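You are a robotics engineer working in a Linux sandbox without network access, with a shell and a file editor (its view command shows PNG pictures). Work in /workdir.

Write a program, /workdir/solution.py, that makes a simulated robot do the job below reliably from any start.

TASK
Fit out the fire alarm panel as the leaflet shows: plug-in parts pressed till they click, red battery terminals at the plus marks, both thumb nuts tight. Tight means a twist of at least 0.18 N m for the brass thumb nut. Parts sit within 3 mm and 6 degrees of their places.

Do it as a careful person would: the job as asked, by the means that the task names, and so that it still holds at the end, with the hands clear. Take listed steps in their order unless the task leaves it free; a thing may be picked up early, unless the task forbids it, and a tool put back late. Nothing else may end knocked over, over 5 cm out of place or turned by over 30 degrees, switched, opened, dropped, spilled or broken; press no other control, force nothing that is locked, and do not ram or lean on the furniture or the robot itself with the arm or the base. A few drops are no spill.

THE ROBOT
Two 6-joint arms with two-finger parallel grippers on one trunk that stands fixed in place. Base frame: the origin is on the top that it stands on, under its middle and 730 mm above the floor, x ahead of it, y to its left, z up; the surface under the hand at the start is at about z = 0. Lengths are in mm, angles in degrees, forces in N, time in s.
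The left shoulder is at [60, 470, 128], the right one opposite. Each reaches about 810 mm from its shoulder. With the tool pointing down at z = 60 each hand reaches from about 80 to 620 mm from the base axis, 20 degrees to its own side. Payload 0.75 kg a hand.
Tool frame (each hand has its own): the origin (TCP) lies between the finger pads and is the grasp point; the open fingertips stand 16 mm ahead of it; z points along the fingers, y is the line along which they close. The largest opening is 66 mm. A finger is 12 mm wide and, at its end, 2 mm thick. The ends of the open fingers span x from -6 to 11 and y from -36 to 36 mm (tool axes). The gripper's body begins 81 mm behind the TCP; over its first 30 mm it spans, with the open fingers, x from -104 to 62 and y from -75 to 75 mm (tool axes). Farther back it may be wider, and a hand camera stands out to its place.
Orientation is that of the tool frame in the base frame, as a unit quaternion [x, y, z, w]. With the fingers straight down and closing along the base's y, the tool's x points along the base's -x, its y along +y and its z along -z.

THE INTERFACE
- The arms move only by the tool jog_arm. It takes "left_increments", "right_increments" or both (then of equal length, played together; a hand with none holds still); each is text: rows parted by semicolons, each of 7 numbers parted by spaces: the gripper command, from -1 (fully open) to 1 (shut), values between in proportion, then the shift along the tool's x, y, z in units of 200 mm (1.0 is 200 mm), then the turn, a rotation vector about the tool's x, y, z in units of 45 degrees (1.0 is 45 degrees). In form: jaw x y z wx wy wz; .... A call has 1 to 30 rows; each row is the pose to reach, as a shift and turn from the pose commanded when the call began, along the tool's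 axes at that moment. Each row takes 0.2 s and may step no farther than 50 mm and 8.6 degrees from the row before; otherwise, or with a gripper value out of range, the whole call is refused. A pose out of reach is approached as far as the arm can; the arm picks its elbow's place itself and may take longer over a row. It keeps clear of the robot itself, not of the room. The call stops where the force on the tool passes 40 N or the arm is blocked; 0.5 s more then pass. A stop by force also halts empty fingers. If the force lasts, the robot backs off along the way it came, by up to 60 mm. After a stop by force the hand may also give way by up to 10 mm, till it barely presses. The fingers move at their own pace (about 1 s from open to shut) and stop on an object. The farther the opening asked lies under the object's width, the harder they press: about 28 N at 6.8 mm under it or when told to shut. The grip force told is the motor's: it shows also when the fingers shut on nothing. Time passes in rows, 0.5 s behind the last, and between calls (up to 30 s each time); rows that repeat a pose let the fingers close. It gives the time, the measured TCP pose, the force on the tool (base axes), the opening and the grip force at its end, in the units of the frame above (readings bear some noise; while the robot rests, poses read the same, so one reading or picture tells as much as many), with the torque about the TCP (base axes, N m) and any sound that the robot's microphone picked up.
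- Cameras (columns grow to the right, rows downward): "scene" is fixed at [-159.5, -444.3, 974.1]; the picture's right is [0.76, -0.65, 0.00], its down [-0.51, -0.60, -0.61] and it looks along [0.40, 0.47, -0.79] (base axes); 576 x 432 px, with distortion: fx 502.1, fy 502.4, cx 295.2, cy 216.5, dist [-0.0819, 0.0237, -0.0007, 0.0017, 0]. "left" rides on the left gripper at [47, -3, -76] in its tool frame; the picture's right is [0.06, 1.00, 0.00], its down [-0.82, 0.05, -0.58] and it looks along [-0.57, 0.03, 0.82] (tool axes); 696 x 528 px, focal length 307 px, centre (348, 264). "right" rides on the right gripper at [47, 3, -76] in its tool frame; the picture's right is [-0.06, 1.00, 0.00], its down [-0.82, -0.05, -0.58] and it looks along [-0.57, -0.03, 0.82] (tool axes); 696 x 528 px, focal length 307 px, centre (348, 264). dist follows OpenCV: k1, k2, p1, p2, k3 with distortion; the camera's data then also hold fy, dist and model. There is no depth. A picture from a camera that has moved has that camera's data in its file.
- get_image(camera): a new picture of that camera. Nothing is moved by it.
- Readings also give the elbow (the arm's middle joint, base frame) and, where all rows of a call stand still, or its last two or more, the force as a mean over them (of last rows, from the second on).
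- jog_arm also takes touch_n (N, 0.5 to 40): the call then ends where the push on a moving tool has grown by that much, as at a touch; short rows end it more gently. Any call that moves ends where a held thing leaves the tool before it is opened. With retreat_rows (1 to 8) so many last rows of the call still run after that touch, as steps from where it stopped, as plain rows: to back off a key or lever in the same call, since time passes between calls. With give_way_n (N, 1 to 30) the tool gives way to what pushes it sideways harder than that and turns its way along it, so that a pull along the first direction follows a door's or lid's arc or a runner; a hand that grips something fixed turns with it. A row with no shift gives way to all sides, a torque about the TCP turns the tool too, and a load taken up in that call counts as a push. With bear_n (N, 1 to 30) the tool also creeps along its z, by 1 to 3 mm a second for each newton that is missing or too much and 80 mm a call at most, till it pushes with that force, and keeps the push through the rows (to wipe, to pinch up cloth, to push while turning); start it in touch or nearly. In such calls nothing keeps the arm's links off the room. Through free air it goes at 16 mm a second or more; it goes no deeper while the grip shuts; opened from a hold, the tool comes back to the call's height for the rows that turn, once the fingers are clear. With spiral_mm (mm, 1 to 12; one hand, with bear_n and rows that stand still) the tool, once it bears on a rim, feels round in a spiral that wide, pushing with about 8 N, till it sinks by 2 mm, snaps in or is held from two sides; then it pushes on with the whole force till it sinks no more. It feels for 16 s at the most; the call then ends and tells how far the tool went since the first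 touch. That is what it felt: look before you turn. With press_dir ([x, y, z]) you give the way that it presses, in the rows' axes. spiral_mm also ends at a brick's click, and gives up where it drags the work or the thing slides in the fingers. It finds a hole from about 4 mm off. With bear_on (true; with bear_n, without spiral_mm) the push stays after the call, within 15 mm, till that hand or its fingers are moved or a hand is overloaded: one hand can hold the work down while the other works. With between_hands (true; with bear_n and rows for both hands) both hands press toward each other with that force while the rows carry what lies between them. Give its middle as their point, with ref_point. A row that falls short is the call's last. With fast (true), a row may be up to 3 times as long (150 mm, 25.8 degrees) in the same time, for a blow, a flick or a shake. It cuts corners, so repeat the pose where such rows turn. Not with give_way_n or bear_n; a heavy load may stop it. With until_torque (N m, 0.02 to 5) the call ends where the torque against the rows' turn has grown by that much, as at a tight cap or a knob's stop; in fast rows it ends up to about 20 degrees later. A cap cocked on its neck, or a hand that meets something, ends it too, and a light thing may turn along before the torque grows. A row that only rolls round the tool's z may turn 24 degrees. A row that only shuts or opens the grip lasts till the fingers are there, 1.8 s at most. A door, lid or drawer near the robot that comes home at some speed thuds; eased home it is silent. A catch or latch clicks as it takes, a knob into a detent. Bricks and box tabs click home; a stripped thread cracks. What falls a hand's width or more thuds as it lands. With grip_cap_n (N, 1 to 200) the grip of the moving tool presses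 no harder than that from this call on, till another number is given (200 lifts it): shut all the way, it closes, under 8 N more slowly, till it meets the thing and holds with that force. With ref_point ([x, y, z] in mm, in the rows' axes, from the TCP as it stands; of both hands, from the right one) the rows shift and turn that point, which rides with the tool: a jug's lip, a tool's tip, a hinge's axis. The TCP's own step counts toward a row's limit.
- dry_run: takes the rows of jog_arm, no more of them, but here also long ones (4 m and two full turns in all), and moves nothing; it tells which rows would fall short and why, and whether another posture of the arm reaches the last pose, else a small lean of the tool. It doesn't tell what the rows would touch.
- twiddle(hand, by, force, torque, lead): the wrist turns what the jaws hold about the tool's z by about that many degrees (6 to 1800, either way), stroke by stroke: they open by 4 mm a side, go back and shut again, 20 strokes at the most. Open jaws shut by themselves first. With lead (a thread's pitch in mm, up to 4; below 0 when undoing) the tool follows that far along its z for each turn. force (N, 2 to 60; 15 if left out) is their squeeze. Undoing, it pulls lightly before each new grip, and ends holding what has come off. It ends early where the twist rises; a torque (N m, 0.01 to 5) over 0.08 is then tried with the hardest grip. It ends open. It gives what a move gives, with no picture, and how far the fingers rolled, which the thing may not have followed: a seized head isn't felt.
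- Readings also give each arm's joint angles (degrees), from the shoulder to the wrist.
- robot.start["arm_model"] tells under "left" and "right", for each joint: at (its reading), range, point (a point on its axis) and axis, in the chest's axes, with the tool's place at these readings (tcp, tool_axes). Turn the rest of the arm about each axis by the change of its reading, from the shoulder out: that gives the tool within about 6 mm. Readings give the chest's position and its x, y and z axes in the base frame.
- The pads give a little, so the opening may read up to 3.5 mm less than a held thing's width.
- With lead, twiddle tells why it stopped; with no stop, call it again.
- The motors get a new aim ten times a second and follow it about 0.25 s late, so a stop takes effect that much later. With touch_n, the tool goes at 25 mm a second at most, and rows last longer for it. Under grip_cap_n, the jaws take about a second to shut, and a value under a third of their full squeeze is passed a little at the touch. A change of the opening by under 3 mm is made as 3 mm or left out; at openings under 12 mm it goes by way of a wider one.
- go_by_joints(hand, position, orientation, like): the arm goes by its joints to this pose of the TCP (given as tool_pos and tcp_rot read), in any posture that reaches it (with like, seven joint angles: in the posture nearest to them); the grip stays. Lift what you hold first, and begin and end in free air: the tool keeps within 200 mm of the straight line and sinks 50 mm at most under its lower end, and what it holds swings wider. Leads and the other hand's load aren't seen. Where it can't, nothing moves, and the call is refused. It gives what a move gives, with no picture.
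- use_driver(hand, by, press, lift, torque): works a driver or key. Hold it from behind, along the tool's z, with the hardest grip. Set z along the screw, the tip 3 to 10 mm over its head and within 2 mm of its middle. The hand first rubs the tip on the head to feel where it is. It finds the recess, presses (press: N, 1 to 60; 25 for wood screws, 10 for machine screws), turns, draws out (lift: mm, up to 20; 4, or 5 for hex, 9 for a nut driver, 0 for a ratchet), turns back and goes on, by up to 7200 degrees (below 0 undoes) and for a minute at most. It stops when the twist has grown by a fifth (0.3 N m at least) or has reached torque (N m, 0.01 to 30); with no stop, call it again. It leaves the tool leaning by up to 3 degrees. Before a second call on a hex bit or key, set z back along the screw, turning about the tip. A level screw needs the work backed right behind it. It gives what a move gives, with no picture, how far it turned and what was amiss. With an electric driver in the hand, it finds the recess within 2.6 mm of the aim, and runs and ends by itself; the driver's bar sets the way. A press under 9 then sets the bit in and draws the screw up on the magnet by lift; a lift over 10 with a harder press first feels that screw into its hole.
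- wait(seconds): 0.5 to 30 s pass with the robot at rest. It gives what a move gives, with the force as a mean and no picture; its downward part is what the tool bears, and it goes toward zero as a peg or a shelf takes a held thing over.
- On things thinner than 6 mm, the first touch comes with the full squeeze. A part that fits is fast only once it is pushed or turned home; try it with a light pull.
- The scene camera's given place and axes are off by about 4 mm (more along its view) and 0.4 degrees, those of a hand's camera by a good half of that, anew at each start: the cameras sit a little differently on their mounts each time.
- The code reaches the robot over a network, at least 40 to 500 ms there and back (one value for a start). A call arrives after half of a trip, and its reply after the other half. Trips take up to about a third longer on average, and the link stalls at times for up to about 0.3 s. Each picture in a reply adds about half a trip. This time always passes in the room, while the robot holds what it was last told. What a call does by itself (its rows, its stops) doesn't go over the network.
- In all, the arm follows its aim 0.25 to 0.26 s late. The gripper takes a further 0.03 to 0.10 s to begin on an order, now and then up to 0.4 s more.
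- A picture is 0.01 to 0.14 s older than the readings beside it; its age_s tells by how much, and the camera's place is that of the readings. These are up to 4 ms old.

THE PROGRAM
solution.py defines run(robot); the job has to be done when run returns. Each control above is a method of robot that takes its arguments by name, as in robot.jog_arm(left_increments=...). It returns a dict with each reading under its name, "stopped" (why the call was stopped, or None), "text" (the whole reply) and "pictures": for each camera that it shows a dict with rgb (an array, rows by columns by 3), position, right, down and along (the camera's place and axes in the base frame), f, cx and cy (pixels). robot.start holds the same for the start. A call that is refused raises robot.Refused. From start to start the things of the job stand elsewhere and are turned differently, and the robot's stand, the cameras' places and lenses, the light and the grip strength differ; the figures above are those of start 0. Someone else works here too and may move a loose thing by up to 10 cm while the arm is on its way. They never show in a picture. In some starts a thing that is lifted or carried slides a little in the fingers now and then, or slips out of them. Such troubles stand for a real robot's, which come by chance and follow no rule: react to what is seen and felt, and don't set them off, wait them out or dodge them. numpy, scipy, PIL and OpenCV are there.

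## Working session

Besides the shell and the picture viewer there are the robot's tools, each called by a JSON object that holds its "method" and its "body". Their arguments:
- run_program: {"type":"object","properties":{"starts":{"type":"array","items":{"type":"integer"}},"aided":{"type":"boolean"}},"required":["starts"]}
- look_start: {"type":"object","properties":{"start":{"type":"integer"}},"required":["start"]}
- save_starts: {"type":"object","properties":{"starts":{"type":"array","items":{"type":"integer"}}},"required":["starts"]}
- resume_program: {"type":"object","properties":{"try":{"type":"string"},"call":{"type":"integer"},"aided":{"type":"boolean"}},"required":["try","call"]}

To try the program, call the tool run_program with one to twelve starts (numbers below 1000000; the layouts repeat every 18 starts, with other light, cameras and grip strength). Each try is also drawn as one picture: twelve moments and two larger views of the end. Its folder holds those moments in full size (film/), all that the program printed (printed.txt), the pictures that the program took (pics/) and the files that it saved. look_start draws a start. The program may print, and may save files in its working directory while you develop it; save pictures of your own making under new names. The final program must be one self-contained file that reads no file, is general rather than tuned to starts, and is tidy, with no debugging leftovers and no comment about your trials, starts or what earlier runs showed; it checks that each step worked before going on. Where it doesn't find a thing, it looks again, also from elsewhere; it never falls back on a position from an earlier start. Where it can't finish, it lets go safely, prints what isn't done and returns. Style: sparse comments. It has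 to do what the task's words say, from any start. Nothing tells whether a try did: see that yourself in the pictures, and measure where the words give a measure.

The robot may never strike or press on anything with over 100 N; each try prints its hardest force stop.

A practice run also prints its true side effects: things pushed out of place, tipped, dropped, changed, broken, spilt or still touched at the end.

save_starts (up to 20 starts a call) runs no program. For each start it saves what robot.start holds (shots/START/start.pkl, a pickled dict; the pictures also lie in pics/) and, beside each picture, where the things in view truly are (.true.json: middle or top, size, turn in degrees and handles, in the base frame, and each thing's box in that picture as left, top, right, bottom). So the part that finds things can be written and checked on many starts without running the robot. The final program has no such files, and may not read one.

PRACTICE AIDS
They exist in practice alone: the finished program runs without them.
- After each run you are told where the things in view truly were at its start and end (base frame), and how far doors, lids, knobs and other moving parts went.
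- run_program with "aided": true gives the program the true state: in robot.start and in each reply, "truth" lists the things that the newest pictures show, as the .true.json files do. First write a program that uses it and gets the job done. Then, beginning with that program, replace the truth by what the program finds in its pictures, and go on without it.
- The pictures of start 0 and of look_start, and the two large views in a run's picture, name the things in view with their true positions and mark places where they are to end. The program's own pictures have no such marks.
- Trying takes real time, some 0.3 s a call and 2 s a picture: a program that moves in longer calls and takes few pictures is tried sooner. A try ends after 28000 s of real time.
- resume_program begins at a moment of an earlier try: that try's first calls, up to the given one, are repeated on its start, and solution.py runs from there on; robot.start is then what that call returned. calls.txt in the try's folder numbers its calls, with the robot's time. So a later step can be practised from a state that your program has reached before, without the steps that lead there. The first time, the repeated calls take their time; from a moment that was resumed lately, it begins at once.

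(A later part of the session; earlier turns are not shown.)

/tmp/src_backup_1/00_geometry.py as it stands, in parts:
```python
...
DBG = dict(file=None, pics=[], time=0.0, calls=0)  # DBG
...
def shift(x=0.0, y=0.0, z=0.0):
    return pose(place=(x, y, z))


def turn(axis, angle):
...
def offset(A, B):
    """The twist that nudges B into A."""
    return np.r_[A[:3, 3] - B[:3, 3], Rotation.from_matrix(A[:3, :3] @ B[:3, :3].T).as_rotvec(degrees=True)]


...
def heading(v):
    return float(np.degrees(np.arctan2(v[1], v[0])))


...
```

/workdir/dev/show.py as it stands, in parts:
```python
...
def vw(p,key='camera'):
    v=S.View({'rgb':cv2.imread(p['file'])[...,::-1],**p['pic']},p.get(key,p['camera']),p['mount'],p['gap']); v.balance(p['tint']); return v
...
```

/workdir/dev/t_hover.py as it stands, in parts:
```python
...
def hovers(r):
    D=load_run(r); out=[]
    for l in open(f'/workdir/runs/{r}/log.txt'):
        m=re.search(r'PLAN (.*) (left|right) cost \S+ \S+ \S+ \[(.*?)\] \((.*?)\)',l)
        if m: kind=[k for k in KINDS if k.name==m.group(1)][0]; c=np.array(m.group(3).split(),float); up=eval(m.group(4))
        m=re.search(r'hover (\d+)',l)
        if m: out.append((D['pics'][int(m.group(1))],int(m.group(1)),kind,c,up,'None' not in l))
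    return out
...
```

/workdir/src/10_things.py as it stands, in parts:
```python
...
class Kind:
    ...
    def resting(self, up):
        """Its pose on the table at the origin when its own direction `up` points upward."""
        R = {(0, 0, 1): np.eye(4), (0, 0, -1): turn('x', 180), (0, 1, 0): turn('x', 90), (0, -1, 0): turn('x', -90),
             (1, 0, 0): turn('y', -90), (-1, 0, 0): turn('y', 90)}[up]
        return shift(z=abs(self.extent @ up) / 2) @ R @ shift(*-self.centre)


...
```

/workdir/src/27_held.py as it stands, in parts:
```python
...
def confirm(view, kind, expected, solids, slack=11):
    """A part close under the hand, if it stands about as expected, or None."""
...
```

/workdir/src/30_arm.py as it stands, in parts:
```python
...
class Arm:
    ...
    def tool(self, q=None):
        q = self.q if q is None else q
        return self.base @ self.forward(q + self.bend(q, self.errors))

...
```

```bash
cd /workdir; grep -h "PLAN fuse cover" -A12 runs/014_start*/log.txt | grep "in hand\|hover\|bears\|COVERPRESS 20" | cut -c1-140 | head -60; python3 dev/show.py 014_start0 f 17 18 20; cat src/27_held.py
```

```text
123/36    hover 15 0.41 [ 2.34  2.1  -0.28  0.09 -0.2   0.22]
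134/42    in hand 16 0.62 [-0.16  0.22  0.77 -0.05  0.06 -0.12] 0.70
159/51    hover 17 0.46 [ 1.93 -0.31 -2.56 -0.35  0.18 -0.44]
172/57    in hand 18 0.77 [-0.36  0.16 -7.04  0.01  0.21 -0.16] 0.82
194/68    hover 20 0.40 [-3.12 -3.82 -2.65 -0.49  0.46 -0.48]
206/74    in hand 21 0.80 [ 0.01  0.21 -7.15 -0.33  0.34  0.09] 0.82
215/78    in hand 22 0.84 [-0.24  0.05  0.88 -0.07 -1.32  0.02] 0.89
228/85    hover 23 0.40 [ 2.5  -3.39 -2.73 -0.32  0.24 -0.24]
240/91    in hand 24 0.76 [-0.23  0.13 -7.14  0.17  0.14 -0.03] 0.83
249/95    in hand 25 0.83 [-0.19  0.1   0.7  -0.13 -1.08  0.04] 0.89
261/102    hover 26 0.44 [-0.42 -3.33 -2.59 -0.55  0.47 -0.23]
274/108    in hand 27 0.74 [-0.23  0.11 -6.15 -0.15 -0.75 -0.21] 0.82
283/112    in hand 28 0.85 [-0.04  0.18  0.12 -0.17 -0.12  0.09] 0.93
296/120    hover 29 0.44 [-2.42 -2.86 -2.61 -0.55  0.47 -0.31]
309/126    in hand 30 0.81 [-0.34  0.16 -6.93 -0.    0.4  -0.  ] 0.82
318/130    in hand 31 0.83 [-0.25  0.09  0.89 -0.14 -1.34  0.01] 0.88
330/137    hover 32 0.43 [ 1.98 -3.3  -2.51 -0.36  0.27 -0.48]
342/143    in hand 33 0.78 [ 0.05  0.15 -6.8   0.1   0.17  0.08] 0.82
350/147    in hand 34 0.85 [-0.21  0.06  0.71 -0.09 -1.19  0.  ] 0.89
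363/154    hover 35 0.33 [ 0.67 -6.5  -2.62 -0.47  0.59 -0.79]
374/159    in hand 36 0.78 [-0.04  0.11 -6.9  -0.02  0.43 -0.15] 0.84
177/54    hover 21 0.64 [-0.64  1.18 -0.1   0.25 -0.03  0.17]
183/59    in hand 22 0.78 [-0.16 -0.04  0.06  0.35 -0.3   0.22] 0.82
207/68    hover 23 0.40 [-0.09  0.65 -3.37 -0.27  0.22 -0.15]
221/75    in hand 24 0.96 [-0.51  0.55  1.1   0.21  0.11  0.01] 0.96
153/42    hover 17 0.38 [ 0.17  0.02  0.68  0.5  -0.11  0.21]
167/47    in hand 18 0.42 [-0.03  0.05  4.17  0.13 -0.08  0.1 ] 0.53
193/56    hover 19 0.35 [-0.47 -1.42 -0.93  0.18  0.35 -0.37]
204/61    in hand 20 0.95 [-0.03  0.52  0.09 -0.32 -0.57 -0.08] 0.96
134/42    hover 17 None None
179/55    hover 22 0.34 [ 0.1  -1.13 -0.66  0.32 -0.   -0.  ]
193/61    in hand 23 0.56 [-5.77 -0.23  5.66  0.21 -9.19  0.06] 0.75
217/71    hover 24 0.26 [-1.26  0.14  0.99  0.05  0.03  0.37]
231/78    in hand 25 0.95 [ 0.51  0.12 -1.01 -0.   -0.   -0.09] 0.96
183/55    hover 22 0.42 [-0.53 -0.48 -0.79 -0.17  0.35 -0.02]
193/60    in hand 23 0.73 [ 0.01  0.17 -1.24 -0.54  0.32  0.49] 0.81
216/69    hover 24 0.41 [ 1.07  0.48 -0.51  0.15  0.34  0.14]
225/75    in hand 25 0.96 [-0.19  0.31 -0.59 -0.04 -0.28 -0.08] 0.98
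137/44    hover 17 0.33 [-1.04  0.35 -3.29 -0.57  0.4  -0.18]
151/51    in hand 18 0.88 [-1.33  0.32  0.03  0.08 -1.2  -0.37] 0.90
100/31    hover 13 None None
134/44    hover 19 0.41 [ 0.13  0.7  -0.3   0.17  0.54 -0.38]
148/50    in hand 20 0.66 [1.09 0.01 1.37 0.04 0.65 0.33] 0.74
173/60    hover 21 None None
205/69    hover 24 0.44 [-1.24  0.51  0.24 -0.03 -0.03 -0.08]
219/75    in hand 25 0.94 [ 0.09  0.03 -0.5   0.21  0.23  0.41] 0.97
154/47    hover 19 0.62 [ 2.54 -0.05  0.66  0.55  0.75 -0.04]
162/52    in hand 20 0.58 [-0.33  0.15  0.67 -0.15  0.36  0.59] 0.68
185/61    hover 21 0.30 [-0.06  0.4   2.1   0.23  0.28 -0.02]
197/67    in hand 22 0.89 [ 0.27  0.27  0.58 -0.16  0.53 -0.21] 0.95
539/201    hover 47 0.39 [ 1.07  1.63 -0.63  0.17 -0.05 -0.  ]
550/206    in hand 48 0.84 [-0.13  0.44 -0.06 -0.21 -0.32  0.29] 0.88
573/215    hover 49 0.30 [ 2.28 -0.3  -0.92  0.32  0.09 -0.39]
585/221    in hand 50 0.91 [-0.79  0.08 -0.28  0.15 -0.12 -0.12] 0.93
def any_edge(points, steps, sides):
    return np.ones(len(points), bool), np.zeros(len(points), bool)


def by_outline(view, kind, expected, pivot, axis, angles, slides, spread, scenery=None):
    """Turns and slides a part in the pivot's frame till it lies on edges; returns its pose and how sure that is.

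    Close to the hand a part is in its shadow, so edges of either sign count.
    """
    points, normals, _, _ = Model(kind.solids).marks(view, expected, 4, scenery)
    if len(points) < 20:
        return expected, 0.0
    soft = cv2.GaussianBlur(np.sqrt(view.image + 10), (0, 0), 1.1)
    slopes = np.concatenate([cv2.Sobel(soft, -1, 1, 0), cv2.Sobel(soft, -1, 0, 1)], 2)
    local, slides, found = carry(inv(pivot) @ expected, points), np.array(list(itertools.product(*slides))), []
    weights = 1 / ((normals @ normals.T) ** 4).sum(1)
    for angle in angles:
        places = carry(pivot, carry(turn(axis, angle), local) + slides[:, None])
        cell = np.clip(np.round(view.project(places)).astype(int), 0, [view.width - 1, view.height - 1])
        slope = slopes[cell[..., 1], cell[..., 0]]
        across = np.linalg.norm(slope[..., :3] * normals[:, :1] + slope[..., 3:] * normals[:, 1:], axis=2)
        along = np.linalg.norm(slope[..., :3] * normals[:, 1:] - slope[..., 3:] * normals[:, :1], axis=2)
        scores = np.clip((across - along) / 1.2, 0, 1) @ weights / weights.sum()
        scores -= 0.08 * np.minimum(np.hypot(np.linalg.norm(slides / [3, 3, 5], axis=1), angle / 6), 1.5)
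        found.append((scores.max(), angle, slides[scores.argmax()]))
    score, angle, slide = max(found, key=lambda item: item[0])
    start = shift(*slide) @ turn(axis, angle) @ inv(pivot) @ expected
    axes = np.kron(np.eye(2), pivot[:3, :3])
    fit = Fit(Model([solid.moved(start) for solid in kind.solids]), view, pivot, axes @ np.diag(np.square(spread)) @ axes.T,
              (3, 2, 2), 3, scenery, any_edge)
    DBG['held'] = (score, angle, slide, fit.share)  # DBG
    return fit.pose @ start, fit.share * score


def in_fingers(view, kind, expected):
    """How a part sits in the hand, and how sure that is."""
    T, sure = by_outline(view, kind, view.tool @ expected, view.tool @ shift(*(TIP - [0, 0, 6])), 'y', np.arange(-21, 22, 3),
                         (np.arange(-8, 8.1, 0.5), (-0.6, 0, 0.6), np.arange(-9, 9.1, 0.75)), (1.5, 0.4, 1.5, 0.5, 1.5, 0.5))
    return inv(view.tool) @ T, sure


def confirm(view, kind, expected, solids, slack=11):
    """A part close under the hand, if it stands about as expected, or None."""
    centre, run = carry(expected, kind.centre), np.arange(-slack, slack + 0.1, 0.65)
    scenery = view.scenery(solids, *view.box(corners_of(Thing(kind, expected).box()), 60))
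    angles = [0] if kind.round and abs(expected[2, 2]) > 0.9 else np.arange(-4, 5) * min(3, 150 / kind.extent[0])
    T, sure = by_outline(view, kind, expected, shift(*centre), 'z', angles, (run, run, [0]), (1.5, 1.5, 1, 0.4, 0.4, 2), scenery)
    right = Patch(view, kind, carry(T, kind.centre), 1, solids, shade=0.5).judge(T)[1]
    DBG['conf'] = (sure, 1, right, T)  # DBG
    if sure > 0.3 and right > 0.2 if kind is COVER else min(sure, right) > 0.52:
        return Thing(kind, T, sure * max(right, 0.55), size(centre - view.eye))
    return None


def recognise(view, thing, solids):
    """The part close under the hand, as expected or turned end for end, or None."""
    about = shift(*thing.centre)
    rivals = [about @ turn('z', 180) @ inv(about) @ thing.pose] if thing.up[2] == 0 or thing.kind is BATTERY else \
        [thing.pose @ shift(z=thing.kind.extent[2]) @ turn('x', 180)] if thing.kind.foot or thing.kind is NUT else []
    seen, *others = (confirm(view, thing.kind, T, solids) for T in (thing.pose, *rivals))
    return next((other for other in others if other and (not seen or other.quality > 1.1 * seen.quality)), seen)
```

View /tmp/m.png

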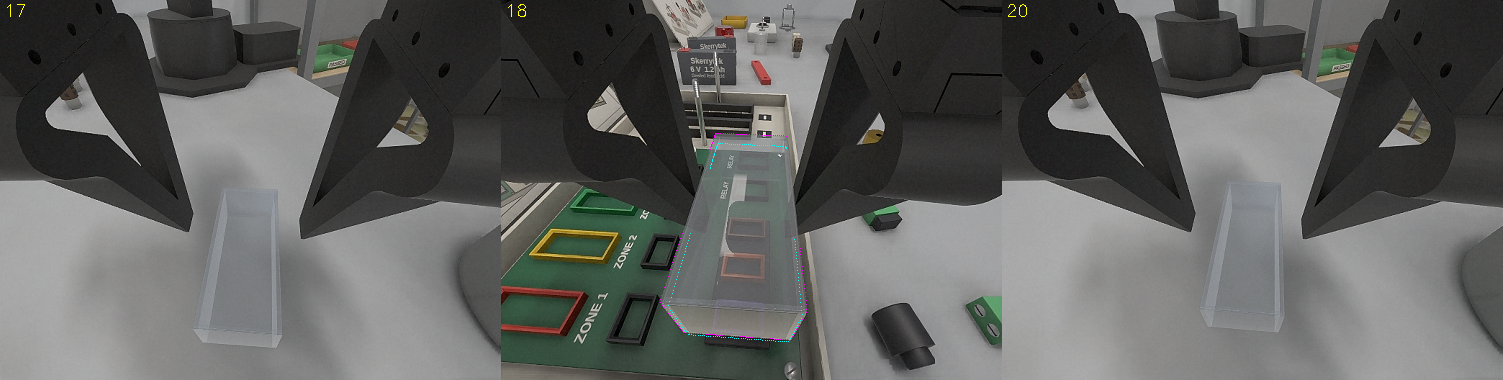

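```bash
cd /workdir; grep -h -B7 -A3 "LOST" runs/014_start1/log.txt runs/01[0-3]*/log.txt runs/009*/log.txt 2>/dev/null | cut -c1-220 | head -70; grep " put " runs/014_start0/log.txt | cut -c1-120 | head; sed -n 1,60p src/00_geometry.py | grep -A6 "def offset\|def nudge"
```

```text
538/213    hover 39 0.64 [-0.99 -1.1   2.05 -0.18 -0.15 -0.67]
542/214       settle [-0.11 -0.46 -0.14  0.05 -0.15 -0.13]
542/214    at grip [-0.11 -0.46 -0.14  0.05 -0.15 -0.13] [-0.49 -1.5   1.4 ]
543/215    gap 16.8 18.0
544/216    way 0 -70 1.0
546/217    stopped: stopped in row 6 (left hand): the held thing left the tool; the commanded pose is now the measured one
546/217 TROUBLE the left arm was stopped in row 6 (left hand): the held thing left the tool; the commanded pose is now the measured one
546/217 LOST blue zone module [-120.58  101.6    82.15] [-1.01  1.59 -0.9 ]
548/218 survey left [-224.2   144.91  169.86] 125.9 ['blue zone module']
548/218    way 0 0 1.0
552/220    new blue zone module [-168.56  133.36   20.  ] (0, 0, 1) 0.69 []
--
642/294       settle [ 1.65 -0.37 -0.59 -0.19 -0.17  0.07]
644/295       settle [-0.57  1.21  0.72  0.2  -0.01  0.22]
644/295    at grip [-0.57  1.21  0.72  0.2  -0.01  0.22] [0.8  0.01 1.9 ]
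645/296    gap 10.9 12.0
646/297    way 0 0
647/298    stopped: stopped in row 1 (left hand): the held thing left the tool; the commanded pose is now the measured one
647/298 TROUBLE the left arm was stopped in row 1 (left hand): the held thing left the tool; the commanded pose is now the measured one
647/298 LOST brown fuse [-93.48 412.36  48.39] [ 0.2 -0.4 -1.9]
648/299 survey left [-106.55  386.08  169.94] 198.4 ['terminal plug', 'brown fuse', 'purple fuse']
648/299    way 0 0
652/301    new brown fuse [-106.15  388.51    6.  ] (0, 1, 0) 0.89 []
139/44    put [ 0.93  3.04 -0.56  0.   -0.07 -0.16] [-0.1 -0.4  4.3]
186/63    put [-0.2  -0.8   3.94 -0.27  0.3  -0.26] [-0.4  0.1 11.9]
221/80    put [ 1.39 -2.09  4.13 -0.76  0.29 -0.19] [-0.1  4.3  6.2]
254/97    put [ 1.62 -2.2   4.26 -0.65  0.04 -0.26] [-0.1  3.   8.1]
290/115    put [-0.01 -1.54  3.43 -0.32  0.03 -0.3 ] [ 0.2 -0.  11.6]
323/132    put [ 1.43 -1.54  4.48 -0.37  0.06 -0.52] [0.7 4.4 7.4]
356/149    put [ 1.7  -2.06  3.76 -0.46 -0.11 -0.32] [ 0.9 -2.  11.7]
880/379    put [-1.64  1.19  6.72  0.46 -0.04  0.91] [ 0.1 -6.7 23.2]
def nudge(T, twist):
    """Shifts a pose and turns it about its own origin, both in the outer axes."""
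    return pose(Rotation.from_rotvec(twist[3:], degrees=True).as_matrix() @ T[:3, :3], T[:3, 3] + twist[:3])


def offset(A, B):
    """The twist that nudges B into A."""
    return np.r_[A[:3, 3] - B[:3, 3], Rotation.from_matrix(A[:3, :3] @ B[:3, :3].T).as_rotvec(degrees=True)]


def size(v):
```

```bash
cd /workdir; cat src/25_detect.py; cat dev/t_hover2.py; cat src/60_setup.py
```

```text
# ---------------------------------------------------------------- recognising loose parts

def likeness(rgb, colour, light, sheen=0.0, tolerance=4.0):
    """How well pixels fit a surface of this colour under some light in that range, from 0 to 1."""
    colour = np.array(colour, np.float32)
    level, hue = rgb.mean(-1), colour - colour.mean()
    tinge = rgb - level[..., None]
    lit = np.clip(tinge @ hue / (hue @ hue) if size(hue) > 20 else level / colour.mean(), *light)
    rest = level - lit * colour.mean()
    rest -= np.clip(rest, -5 - sheen / 4, sheen)
    off = ((tinge - lit[..., None] * hue) ** 2).sum(-1) / (tolerance + 0.13 * lit * size(hue)) ** 2
    return np.exp(-0.5 * (off + (rest / 6) ** 2))


def surface(rgb, kind, solid, facing_up, shade=1.0):
    if kind is COVER:
        blue = (rgb[..., 2] - rgb[..., 0]) / (rgb.mean(-1) + 1)
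        tinted = np.clip((blue - 0.015) / 0.04, 0, 1) * likeness(rgb, solid.colour, (0.5, 1.3), 0, 12)
        return np.maximum(tinted, 0.8 * (rgb.min(-1) > 185))
    if max(solid.colour) < 80 and solid is not kind.solids[0]:
        return likeness(rgb, solid.colour, (0.25, 1.9 if facing_up else 1.3), 5, 6)
    light = kind.light if facing_up else (0.27 * kind.light[0], 0.7 * kind.light[1] - 0.25 * (kind is RELAY))
    sheen = kind.sheen if solid is kind.solids[0] else 60
    return likeness(rgb, solid.colour, (shade * light[0], light[1]), sheen if facing_up else 0.6 * sheen, kind.tolerance)


def bare(rgb, kind):
    return 1 - surface(rgb, kind, kind.solids[0], True) if kind is COVER else likeness(rgb, TABLE, (0.6, 1.1), 0, 5)


class Patch:
    """A piece of a picture round a place, with the evidence for each of a kind's surfaces."""

    def __init__(self, view, kind, place, slack, solids, shade=1.0):
        self.view, self.kind, self.model = view, kind, Model(kind.solids)
        radius = size(kind.extent) / 2
        cube = np.array(list(itertools.product((-1, 1), repeat=3))) * 0.8
        inner, outer = view.box(place + cube * (radius + 2)), view.box(place + cube * (radius + 2 + slack))
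        self.step = max(np.sqrt(np.prod(inner[1] - inner[0])) / (46 if radius < 40 else 80), 1)
        self.rim = int(np.clip((inner[0] - outer[0]).max() / self.step, 1, 40))
        count = np.minimum(((inner[1] - inner[0]) / self.step).astype(int), 160) + 2 * self.rim
        self.pixels = inner[0] + (np.stack(np.meshgrid(*map(np.arange, count)), -1) - self.rim) * self.step
        self.scenery = view.scenery(solids, *outer)
        self.shown = view.sample(self.pixels, np.pad(view.free[1:-1, 1:-1], 1).astype(np.float32))[..., 0] > 0.5
        ground = self.shown.copy()
        if self.scenery:
            depth = self.scenery.cast(view, np.eye(4), self.pixels.reshape(-1, 2))[2].reshape(ground.shape)
            ground &= depth > 1e8
            self.shown &= depth > carry(inv(view.camera), place)[2] - 3
        rgb = view.sample(self.pixels, view.soft)
        greys = rgb[ground & (np.ptp(rgb, axis=2) < 0.09 * rgb.mean(2)) & (rgb.mean(2) > 68)]
        self.rgb = rgb = rgb * (TABLE / np.median(greys, 0) if len(greys) > 0.15 * ground.size else np.ones(3))
        self.likes = np.array([surface(rgb, kind, solid, up, shade) for solid in kind.solids for up in (False, True)])
        other = np.maximum(bare(rgb, kind), 0.35)
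        gains = self.likes - other
        self.gains = (np.concatenate([gains, -np.maximum(gains[:2].max(0), 0)[None] * ground]) * self.shown)

    def window(self, maps):
        return maps[..., self.rim:-self.rim, self.rim:-self.rim]

    def labels(self, T):
        """Which surface each pixel of the window would show; the last label is a band round the part."""
        pixels = self.pixels[self.rim:-self.rim, self.rim:-self.rim]
        solid, face, _ = self.model.cast(self.view, T, pixels.reshape(-1, 2))
        labels = np.where(solid < 0, -1, 2 * solid + (self.model.normals @ T[2, :3] > 0.7)[face])
        labels = labels.reshape(pixels.shape[:2])
        band = cv2.dilate((labels >= 0).astype(np.uint8), np.ones((7, 7), np.uint8)) > 0
        return np.where(band & (labels < 0), len(self.gains) - 1, labels)

    def slide(self, T, level):
        """The best score within the slack, and the pose that has it: as high as before, or as far from the camera."""
        labels = self.labels(T)
        scores = sum(cv2.matchTemplate(gain.astype(np.float32), (labels == i).astype(np.float32), cv2.TM_CCORR)
                     for i, gain in enumerate(self.gains))
        row, column = np.unravel_index(scores.argmax(), scores.shape)
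        centre = carry(T, self.kind.centre)
        pixel = self.view.project(centre) + (np.array([column, row]) - self.rim) * self.step
        place = self.view.at_height(pixel, centre[2]) if level else \
            self.view.eye + unit(self.view.rays(pixel)) * size(centre - self.view.eye)
        return scores.max(), shift(*(place - centre)) @ T

    def judge(self, T):
        """The score, the share of the part that looks right, the share of it in view, and the spill round it."""
        labels, shown = self.labels(T), self.window(self.shown)
        body, band = (labels >= 0) & (labels < len(self.likes)), labels == len(self.likes)
        gains = np.take_along_axis(self.window(self.gains), np.maximum(labels, 0)[None], 0)[0] * (labels >= 0)
        likes = np.take_along_axis(self.window(self.likes), np.clip(labels, 0, len(self.likes) - 1)[None], 0)[0]
        core = (cv2.erode(body.astype(np.uint8), np.ones((3, 3), np.uint8)) > 0) & shown
        if core.sum() < 12:
            return 0, 0, 0, 1
        return gains.sum(), likes[core].mean(), shown[body].mean(), -gains[band].mean()


def rests_of(kind):
    if kind is BAR:
        return [(UPRIGHT, 180), ((0, 1, 0), 180)]
    if kind is BATTERY:
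        return [(up, 360) for up in (UPRIGHT, (0, 1, 0), (1, 0, 0), (-1, 0, 0))]
    if kind is COVER:
        return [(UPRIGHT, 180)]
    if kind.round:
        return [(UPRIGHT, 1), ((0, 1, 0), 360), ((0, 0, -1), 1)]
    return [(UPRIGHT, 180), ((0, 1, 0), 360), ((1, 0, 0), 360), ((0, 0, -1), 180)]


def locate(view, kind, guesses, slack, solids, spread=(4, 4, 1.0, 0.4, 0.4, 6), level=True):
    """The part near one of the guessed poses, or None."""
    place = np.mean([carry(T, kind.centre) for T in guesses], 0)
    patch = Patch(view, kind, place, slack, solids)
    centred, found = Model([solid.moved(shift(*-kind.centre)) for solid in kind.solids]), []
    ranked, tried = sorted((patch.slide(T, level) for T in guesses), key=lambda item: -item[0]), collections.Counter()
    for score, T in ranked:
        up = Thing(kind, T).up
        if score <= 0 or tried[up] > 2 or score < (0.8 if tried[up] else 0.6) * ranked[0][0]:
            continue
        tried[up] += 1
        reaches = np.maximum(np.array([3, 2, 1.2, 1, 1]) * patch.step, 2).round()
        fit = Fit(centred, view, T @ shift(*kind.centre), spread, reaches, max(patch.step * 1.5, 2.5), patch.scenery)
        T = fit.pose @ shift(*-kind.centre)
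        score, right, shown, spill = patch.judge(T)
        found.append((score * fit.share, T, fit.share, right, shown, spill))
    DBG['last'] = (0, 0, 0, 0, patch, guesses[0], [])  # DBG
    if not found:
        return None
    _, T, share, right, shown, spill = max(found, key=lambda item: item[0])
    DBG['last'] = (share, right, shown, spill, patch, T, [f[0] for f in found])  # DBG
    if share < 0.55 or right < 0.5 or shown < 0.55 or spill > (0.3 if kind is BATTERY else 0.17):
        return None
    return Thing(kind, T, share * right * shown * (1 - spill), size(view.eye - place))


def blobs(view, kind, ground):
    """Places where the kind's colour shows in about the right amount."""
    ground = ground[::2, ::2]
    rgb, mask = view.even[::2, ::2][ground], np.zeros(ground.shape, np.uint8)
    mask[ground] = np.maximum(*(surface(rgb, kind, kind.solids[0], up) for up in (False, True))) - bare(rgb, kind) > 0.4
    _, _, stats, middles = cv2.connectedComponentsWithStats(cv2.morphologyEx(mask, cv2.MORPH_OPEN, np.ones((2, 2), np.uint8)))
    a, b, c = sorted(kind.extent)
    for area, middle in zip(stats[1:, 4], middles[1:] * 2):
        place = view.at_height(middle, a * 0.7)
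        ray = carry(inv(view.camera), place)
        area *= (2 * ray[2] / view.f) ** 2 * ray[2] / size(ray)
        if 0.25 * a * c < area < 1.3 * (a * b + b * c + a * c) and size(ray) < 420:
            yield place


def search(view, kind, place, solids):
    step = 7.5 if kind.extent[0] > 60 else 15
    guesses = [shift(*place[:2]) @ turn('z', yaw) @ kind.resting(up)
               for up, span in rests_of(kind) for yaw in np.arange(0, span, step)]
    DBG['searches'] = DBG.get('searches', 0) + 1  # DBG
    return locate(view, kind, guesses, 8 + 0.2 * kind.extent[0], solids)


import sys; sys.path.insert(0,'/workdir/dev')
from t_hover import *
for r in sys.argv[1:]:
    for p,i,kind,c,up,ok in hovers(r):
        v=vw(p); y=heading(v.tool[:3,1]); res=[]; t0=time.time()
        for a in (0,90,180,270):
            G=shift(*c[:2])@turn('z',y+a)@kind.resting(up); s=confirm(v,kind,G,[]); res.append((DBG['conf'][0]*DBG['conf'][2],DBG['conf'],G,s,a))
        t=(time.time()-t0)/4
        res.sort(key=lambda x:-x[0]); q,cf,G,s,a=res[0]
        rev=[x for x in res if (x[4]-a)%360==180][0]
        far=[]
        for d in circle(0,0,40,4): far.append(confirm(v,kind,shift(*d,0)@G,[]))
        flips=[]
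        if up[2] and kind.foot or kind is NUT:
            F=shift(*c[:2])@turn('z',y+a)@kind.resting((0,0,-up[2])); confirm(v,kind,F,[]); flips=[DBG['conf'][0]*DBG['conf'][2]/q]
        print(r[4:],i,kind.name[:12],up,bool(s),np.array(cf[:3]),'rev %.2f'%(rev[0]/q) if not up[2] or kind is BATTERY else '','flip',np.array(flips),'FAR'*sum(map(bool,far)),[np.round(size(f.centre-carry(cf[3],kind.centre))) for f in far if f],'%.1fs'%t,flush=True)
# ---------------------------------------------------------------- getting one's bearings

class Bench:
    """The two arms, and what they know of the panel and their own errors."""

    def __init__(self, robot):
        self.robot = robot
        self.arms = self.left, self.right = Arm(robot, 'left'), Arm(robot, 'right')
        self.calibration = Calibration(self.arms)
        self.panel = Model(panel_solids())

    def measure_fingers(self, view):
        def outline(points, steps, sides):
            chosen = (sides.min(1) < 0) & (points[:, 2] > -9)
            return chosen, chosen

        model, tool = Model(finger_solids(view.gap, 1)), view.tool
        free, view.free = view.free, np.ones_like(view.free)
        guess = best_of(model, view, [tool @ shift(z=z) for z in (0, -4, 4)], 20, 4)
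        fit = Fit(model, view, guess, [3, 3, 3, 0.05, 0.05, 0.05], (8, 5, 3, 2, 2), 3, choose=outline)
        view.free = free
        log('fingers', view.arm.side, fit.share, fit.count, (inv(fit.pose) @ view.camera)[:3, 3] - view.arm.stated_mount[:3, 3])  # DBG
        if fit.share > 0.6:
            self.calibration.add_fingers(view.arm, (inv(fit.pose) @ view.camera)[:3, 3])
        return fit.share > 0.6

    def board_in(self, view):
        """The middle and yaw of the green circuit board, and whether all of it shows."""
        rgb = cv2.GaussianBlur(view.image, (0, 0), 1.2) + 4
        green = (rgb @ [-0.5, 1, -0.5] > 0.13 * rgb.mean(2)) & view.free
        green = cv2.morphologyEx(green.astype(np.uint8), cv2.MORPH_CLOSE, np.ones((5, 5), np.uint8))
        outlines = cv2.findContours(green, cv2.RETR_EXTERNAL, cv2.CHAIN_APPROX_NONE)[0]
        outlines = [view.at_height(o[:, 0], BOARD_TOP)[:, :2].astype(np.float32) for o in outlines]
        outlines = [o for o in outlines if 4000 < cv2.contourArea(o) < 50000 and np.abs(o).max() < 900]
        if not outlines:
            return None
        middle, sides, yaw = cv2.minAreaRect(max(outlines, key=cv2.contourArea))
        log('board', middle, sides, yaw)  # DBG
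        return np.array([*middle, BOARD_TOP]), wrap(yaw, 90), 165 < min(sides) and max(sides) < 215

    def find_panel(self):
        arm = self.left
        spots = [np.array([x, y, 0.0]) for x, y in ((390, 90), (390, 220), (300, 0), (250, 200), (430, -20))]
        for _ in range(9):
            if not spots:
                break
            spot = spots.pop(0)
            goals = [arm.viewing(spot, 330, -35, lean, 170) for lean in (-5, 0, 5, 10, 15, 20, 30)]
            arm.follow([arm.aim(next((goal for goal in goals if arm.margin(goal) > 3), goals[-1]))])
            view = arm.look()
            board = self.board_in(view)
            if board is None:
                continue
            middle, yaw, whole = board
            if whole:
                guess = shift(*middle[:2]) @ turn('z', yaw) @ shift(y=-60)
                tries = [guess @ shift(z=z) @ turn('z', a) for z in (0, -12, 12) for a in (0, -2, 2)]
                fit = Fit(self.panel, view, best_of(self.panel, view, tries, 14), [30, 30, 30, 5, 5, 5],
                          (10, 7, 5, 3, 2, 2), 8)
                log('first fit', fit.share, fit.count)  # DBG
                if fit.share > 0.7:
                    self.calibration.start_at(fit.pose[:3, 3], heading(fit.pose[:3, 0]))
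                    view.camera = arm.base @ view.camera
                    fit.pose, fit.information = arm.base @ fit.pose, np.diag(1 / np.r_[[1.0] * 3, [0.3] * 3] ** 2)
                    self.calibration.add_panel(view, fit)
                    return
            if size(middle[:2] - spot[:2]) > 15:
                spots.insert(0, middle)
        raise Trouble('the panel was not found')

    def sight_panel(self, view, model):
        """The panel as the view shows it, or None."""
        spread = self.calibration.spread(view)
        guess, doubt = np.eye(4), np.sqrt(spread.diagonal())[:3].max()
        if doubt > 3.5:
            tries = [shift(z=z) @ turn('z', a) for z in (0, -7, 7) for a in (0, -2, 2, -4, 4)]
            guess = best_of(model, view, tries, 44 if doubt > 9 else 16)
        fit = Fit(model, view, guess, 9 * spread, (10, 7, 5, 3, 2, 2) if doubt > 3.5 else (8, 5, 3, 2, 2), 8)
        log('   panel', view.index, view.arm.side, '%.2f' % fit.share, fit.count, 'doubt %.1f' % doubt, 'tool', offset(inv(fit.pose) @ view.tool, view.tool))  # DBG
        DBG['pics'][view.index]['seen'] = inv(fit.pose) @ view.camera  # DBG
        return fit if fit.share > 0.55 and fit.count > 100 else None

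    def calibrate(self):
        """Returns the views that were taken for it."""
        self.right.follow([self.right.aim(self.right.rest_pose())])
        self.find_panel()
        views = []
        for arm in self.arms:
            side = -arm.sign
            for x, y, z, yaw, lean in ((-20, 110, 190, 0, -15), (-30, 130, 150, -70, -30), (-40, 120, 140, 50, -35),
                                       (-130, 130, 130, -10, 25), (-30, 140, 130, -150, -20)):
                goal = pointing((x, side * y + 10, z), side * yaw, lean)
                while arm.margin(goal) < 2 and abs(goal[1, 3]) < 260:
                    goal = shift(-6, side * 10) @ goal
                arm.follow([arm.aim(goal)])
                views.append(arm.look())
                fit = self.sight_panel(views[-1], self.panel)
                if fit:
                    self.calibration.add_panel(views[-1], fit)
            arm.follow([arm.aim(arm.rest_pose())])
            views.append(arm.look())
            self.measure_fingers(views[-1])
        log('calibration', self.calibration.values)  # DBG
        for view in views:
            view.mount = view.arm.mount()
            view.camera = view.arm.tool(view.q) @ view.mount
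            DBG['pics'][view.index].update(final=view.camera, fmount=view.mount)  # DBG
        return views
```

```bash
cd /workdir; export OMP_NUM_THREADS=1 OPENBLAS_NUM_THREADS=1; cat dev/t_hover.py | head -30; cat > dev/t_coverz.py <<'E'
import sys; sys.path.insert(0,'/workdir/dev')
from t_hover import *
for r in sys.argv[1:]:
    for p,i,kind,c,up,ok in hovers(r):
        if kind.extent[0]<80: continue
        v=vw(p); y=heading(v.tool[:3,1]); out=[]
        best=None
        for a in (0,90,180,270):
            G=shift(*c[:2])@turn('z',y+a)@kind.resting(up); confirm(v,kind,G,[]); cf=DBG['conf']
            if best is None or cf[0]*cf[2]>best[0]: best=(cf[0]*cf[2],G)
        for z in (-6,-3,0,3,6):
            t0=time.time(); confirm(v,kind,shift(z=z)@best[1],[]); cf=DBG['conf']
            out.append('%d: %.2f/%.2f z%.1f'%(z,cf[0],cf[2],offset(cf[3],best[1])[2]))
        print(r[4:],i,kind.name[:8],up,' | '.join(out),'%.1fs'%(time.time()-t0),flush=True)
E
python3 dev/t_coverz.py 014_start0 014_start4 014_start12 014_start5 014_start11 2>&1 | cut -c1-200
```

```text
import sys,re,time; sys.path.insert(0,'/workdir/dev')
from show import *
def hovers(r):
    D=load_run(r); out=[]
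    for l in open(f'/workdir/runs/{r}/log.txt'):
        m=re.search(r'PLAN (.*) (left|right) cost \S+ \S+ \S+ \[(.*?)\] \((.*?)\)',l)
        if m: kind=[k for k in KINDS if k.name==m.group(1)][0]; c=np.array(m.group(3).split(),float); up=eval(m.group(4))
        m=re.search(r'hover (\d+)',l)
        if m: out.append((D['pics'][int(m.group(1))],int(m.group(1)),kind,c,up,'None' not in l))
    return out
if __name__=='__main__':
  ims=[]; rng=np.random.default_rng(0)
  for r in sys.argv[1:]:
    for p,i,kind,c,up,ok in hovers(r):
        v=vw(p); y=heading(v.tool[:3,1]); res=[]
        for a in (0,90,180,270):
            G=shift(*c[:2])@turn('z',y+a)@kind.resting(up); t0=time.time(); s=confirm(v,kind,G,[]); res.append((DBG['conf'][1]*DBG['conf'][2],DBG['conf'],G,s,a,time.time()-t0))
        res.sort(key=lambda x:-x[0]); _,cf,G,s,a,t=res[0]; L=locate(v,kind,[G],10,[])
        others=[x for x in res[1:] if x[3] and not (up[2] and kind is not BATTERY and (kind.round or (x[4]-a)%180==0))]
        far=[confirm(v,kind,shift(*d,0)@G,[]) for d in circle(0,0,32,4)]
        print(r[4:],i,kind.name[:12],up,'was',ok,'now',bool(s),np.array(cf[:3]),'vs loc',L and offset(cf[3],L.pose)[[0,1,2,5]].round(1),'WRONG'*len(others),'FAR'*sum(map(bool,far)),'%.1fs'%t,flush=True)
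start0 15 fuse cov (0, 0, 1) -6: 0.59/0.48 z-7.4 | -3: 0.66/0.60 z-0.6 | 0: 0.75/0.54 z-0.3 | 3: 0.75/0.55 z-0.2 | 6: 0.34/0.62 z5.8 0.4s
start0 17 fuse cov (0, 0, 1) -6: 0.56/0.71 z-9.7 | -3: 0.62/0.75 z-2.6 | 0: 0.64/0.74 z-2.6 | 3: 0.78/0.76 z4.0 | 6: 0.66/0.76 z4.0 0.3s
start0 20 fuse cov (0, 0, 1) -6: 0.49/0.69 z-2.9 | -3: 0.53/0.68 z-2.9 | 0: 0.56/0.70 z-2.6 | 3: 0.69/0.71 z3.7 | 6: 0.59/0.71 z3.7 0.3s
start0 23 fuse cov (0, 0, 1) -6: 0.55/0.69 z-2.9 | -3: 0.57/0.71 z-2.7 | 0: 0.58/0.69 z-2.7 | 3: 0.76/0.71 z3.8 | 6: 0.63/0.71 z3.9 0.3s
start0 26 fuse cov (0, 0, 1) -6: 0.51/0.70 z-2.8 | -3: 0.57/0.70 z-2.7 | 0: 0.63/0.70 z-2.6 | 3: 0.75/0.76 z3.8 | 6: 0.67/0.76 z3.9 0.3s
start0 29 fuse cov (0, 0, 1) -6: 0.44/0.73 z-2.8 | -3: 0.59/0.74 z-2.9 | 0: 0.63/0.70 z-2.6 | 3: 0.80/0.77 z3.8 | 6: 0.68/0.77 z3.9 0.3s
start0 32 fuse cov (0, 0, 1) -6: 0.51/0.69 z-8.6 | -3: 0.56/0.70 z-2.6 | 0: 0.59/0.71 z-2.5 | 3: 0.76/0.76 z3.9 | 6: 0.61/0.76 z4.0 0.3s
start0 35 fuse cov (0, 0, 1) -6: 0.44/0.68 z-2.9 | -3: 0.49/0.68 z-2.7 | 0: 0.47/0.69 z-2.6 | 3: 0.71/0.74 z4.0 | 6: 0.54/0.74 z4.0 0.3s
start0 38 battery (0, 0, 1) -6: 0.69/0.93 z-0.9 | -3: 0.77/0.93 z-0.8 | 0: 0.87/0.93 z-0.3 | 3: 0.88/0.93 z1.6 | 6: 0.83/0.93 z1.7 0.5s
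start0 41 battery (0, 0, 1) -6: 0.72/0.93 z0.2 | -3: 0.85/0.94 z-0.5 | 0: 0.91/0.94 z0.5 | 3: 0.76/0.94 z0.5 | 6: 0.47/0.94 z4.7 0.7s
start0 44 clamp ba (0, 0, 1) -6: 0.77/0.95 z-0.3 | -3: 0.92/0.94 z-0.4 | 0: 0.93/0.94 z0.2 | 3: 0.86/0.95 z1.2 | 6: 0.79/0.95 z1.5 0.5s
start4 13 fuse cov (0, 0, 1) -6: 0.06/0.01 z-6.1 | -3: 0.06/0.01 z-2.9 | 0: 0.04/0.05 z0.4 | 3: 0.08/0.06 z3.2 | 6: 0.09/0.06 z5.9 0.3s
start4 19 fuse cov (0, 0, 1) -6: 0.62/0.53 z-7.1 | -3: 0.66/0.16 z-6.8 | 0: 0.66/0.59 z-0.7 | 3: 0.49/0.61 z-0.1 | 6: 0.26/0.64 z5.2 0.5s
start4 21 fuse cov (0, 0, 1) -6: 0.80/0.09 z-6.1 | -3: 0.70/0.09 z-5.6 | 0: 0.83/0.11 z1.2 | 3: 0.78/0.11 z1.3 | 6: 0.26/0.14 z5.9 0.5s
start4 24 fuse cov (0, 0, 1) -6: 0.66/0.45 z-6.9 | -3: 0.69/0.39 z-6.6 | 0: 0.80/0.41 z0.2 | 3: 0.61/0.41 z0.3 | 6: 0.29/0.47 z6.7 0.4s
start4 27 battery (0, 0, 1) -6: 0.51/0.50 z-3.5 | -3: 0.72/0.53 z-0.7 | 0: 0.86/0.54 z-0.1 | 3: 0.83/0.55 z0.2 | 6: 0.71/0.54 z2.4 0.7s
start4 30 battery (0, 0, 1) -6: 0.62/0.94 z-1.5 | -3: 0.82/0.94 z0.0 | 0: 0.88/0.94 z0.2 | 3: 0.78/0.94 z1.3 | 6: 0.49/0.91 z4.6 0.9s
start4 33 clamp ba (0, 0, 1) -6: 0.79/0.95 z0.2 | -3: 0.92/0.96 z0.4 | 0: 0.97/0.96 z0.6 | 3: 0.85/0.96 z0.7 | 6: 0.76/0.95 z1.3 0.6s
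start12 17 fuse cov (0, 0, 1) -6: 0.01/0.01 z-6.1 | -3: 0.03/0.01 z-2.6 | 0: 0.04/0.00 z-0.2 | 3: 0.05/0.00 z3.1 | 6: 0.06/0.00 z6.1 0.3s
start12 22 fuse cov (0, 0, 1) -6: 0.59/0.29 z-7.9 | -3: 0.35/0.38 z-1.5 | 0: 0.60/0.40 z-0.7 | 3: 0.43/0.39 z-0.3 | 6: 0.23/0.40 z6.1 0.3s
start12 24 fuse cov (0, 0, 1) -6: 0.70/0.56 z-5.0 | -3: 0.64/0.58 z-4.1 | 0: 0.41/0.61 z1.0 | 3: 0.60/0.65 z2.4 | 6: 0.30/0.64 z6.7 0.6s
start12 27 battery (0, 0, 1) -6: 0.62/0.95 z-1.2 | -3: 0.76/0.95 z-0.9 | 0: 0.87/0.95 z0.4 | 3: 0.83/0.95 z1.8 | 6: 0.68/0.95 z1.8 0.6s
start12 30 battery (0, 0, 1) -6: 0.54/0.97 z-0.3 | -3: 0.85/0.96 z1.7 | 0: 0.94/0.96 z0.8 | 3: 0.96/0.96 z1.7 | 6: 0.79/0.96 z1.8 0.6s
start12 33 clamp ba (0, 0, 1) -6: 0.74/0.93 z-0.9 | -3: 0.90/0.94 z-0.7 | 0: 0.96/0.94 z-0.5 | 3: 0.88/0.94 z0.2 | 6: 0.74/0.94 z0.4 0.4s
start5 19 fuse cov (0, 0, 1) -6: 0.65/0.77 z-6.0 | -3: 0.61/0.77 z-5.9 | 0: 0.75/0.83 z0.7 | 3: 0.58/0.84 z0.8 | 6: 0.16/0.84 z6.0 0.4s
start5 21 fuse cov (0, 0, 1) -6: 0.53/0.16 z-4.3 | -3: 0.61/0.15 z-4.3 | 0: 0.50/0.17 z-4.1 | 3: 0.58/0.30 z2.2 | 6: 0.54/0.32 z2.3 0.4s
start5 24 battery (0, 0, 1) -6: 0.37/0.53 z-2.1 | -3: 0.60/0.55 z0.6 | 0: 0.77/0.59 z2.2 | 3: 0.81/0.57 z3.0 | 6: 0.71/0.57 z3.0 0.7s
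start5 27 battery (0, 0, 1) -6: 0.58/0.97 z0.6 | -3: 0.67/0.97 z0.8 | 0: 0.82/0.96 z1.8 | 3: 0.76/0.97 z3.1 | 6: 0.72/0.96 z1.9 1.2s
start5 30 clamp ba (0, 0, 1) -6: 0.65/0.94 z0.6 | -3: 0.77/0.94 z1.3 | 0: 0.93/0.94 z1.5 | 3: 0.94/0.94 z1.6 | 6: 0.84/0.95 z2.6 0.6s
start5 33 clamp ba (0, 0, 1) -6: 0.64/0.95 z0.2 | -3: 0.76/0.95 z1.2 | 0: 0.93/0.95 z1.4 | 3: 0.93/0.96 z1.8 | 6: 0.83/0.96 z2.6 0.5s
start11 17 fuse cov (0, 0, 1) -6: 0.55/0.37 z-5.4 | -3: 0.59/0.39 z-5.2 | 0: 0.70/0.47 z0.7 | 3: 0.56/0.47 z0.8 | 6: 0.28/0.45 z5.5 0.5s
start11 19 fuse cov (0, 0, 1) -6: 0.69/0.42 z-8.0 | -3: 0.64/0.52 z-1.1 | 0: 0.62/0.51 z-0.9 | 3: 0.43/0.52 z-1.0 | 6: 0.15/0.44 z5.8 0.4s
start11 22 battery (0, 0, 1) -6: 0.44/0.88 z-1.1 | -3: 0.61/0.90 z0.2 | 0: 0.87/0.89 z1.6 | 3: 0.90/0.89 z2.6 | 6: 0.73/0.90 z3.2 0.6s
start11 25 battery (0, 0, 1) -6: 0.48/0.94 z-0.2 | -3: 0.62/0.95 z0.6 | 0: 0.88/0.94 z2.2 | 3: 0.95/0.95 z3.0 | 6: 0.83/0.95 z3.0 0.6s
start11 28 clamp ba (0, 0, 1) -6: 0.78/0.94 z0.1 | -3: 0.91/0.94 z0.3 | 0: 0.97/0.96 z0.7 | 3: 0.88/0.96 z0.9 | 6: 0.76/0.97 z1.6 0.4s
```

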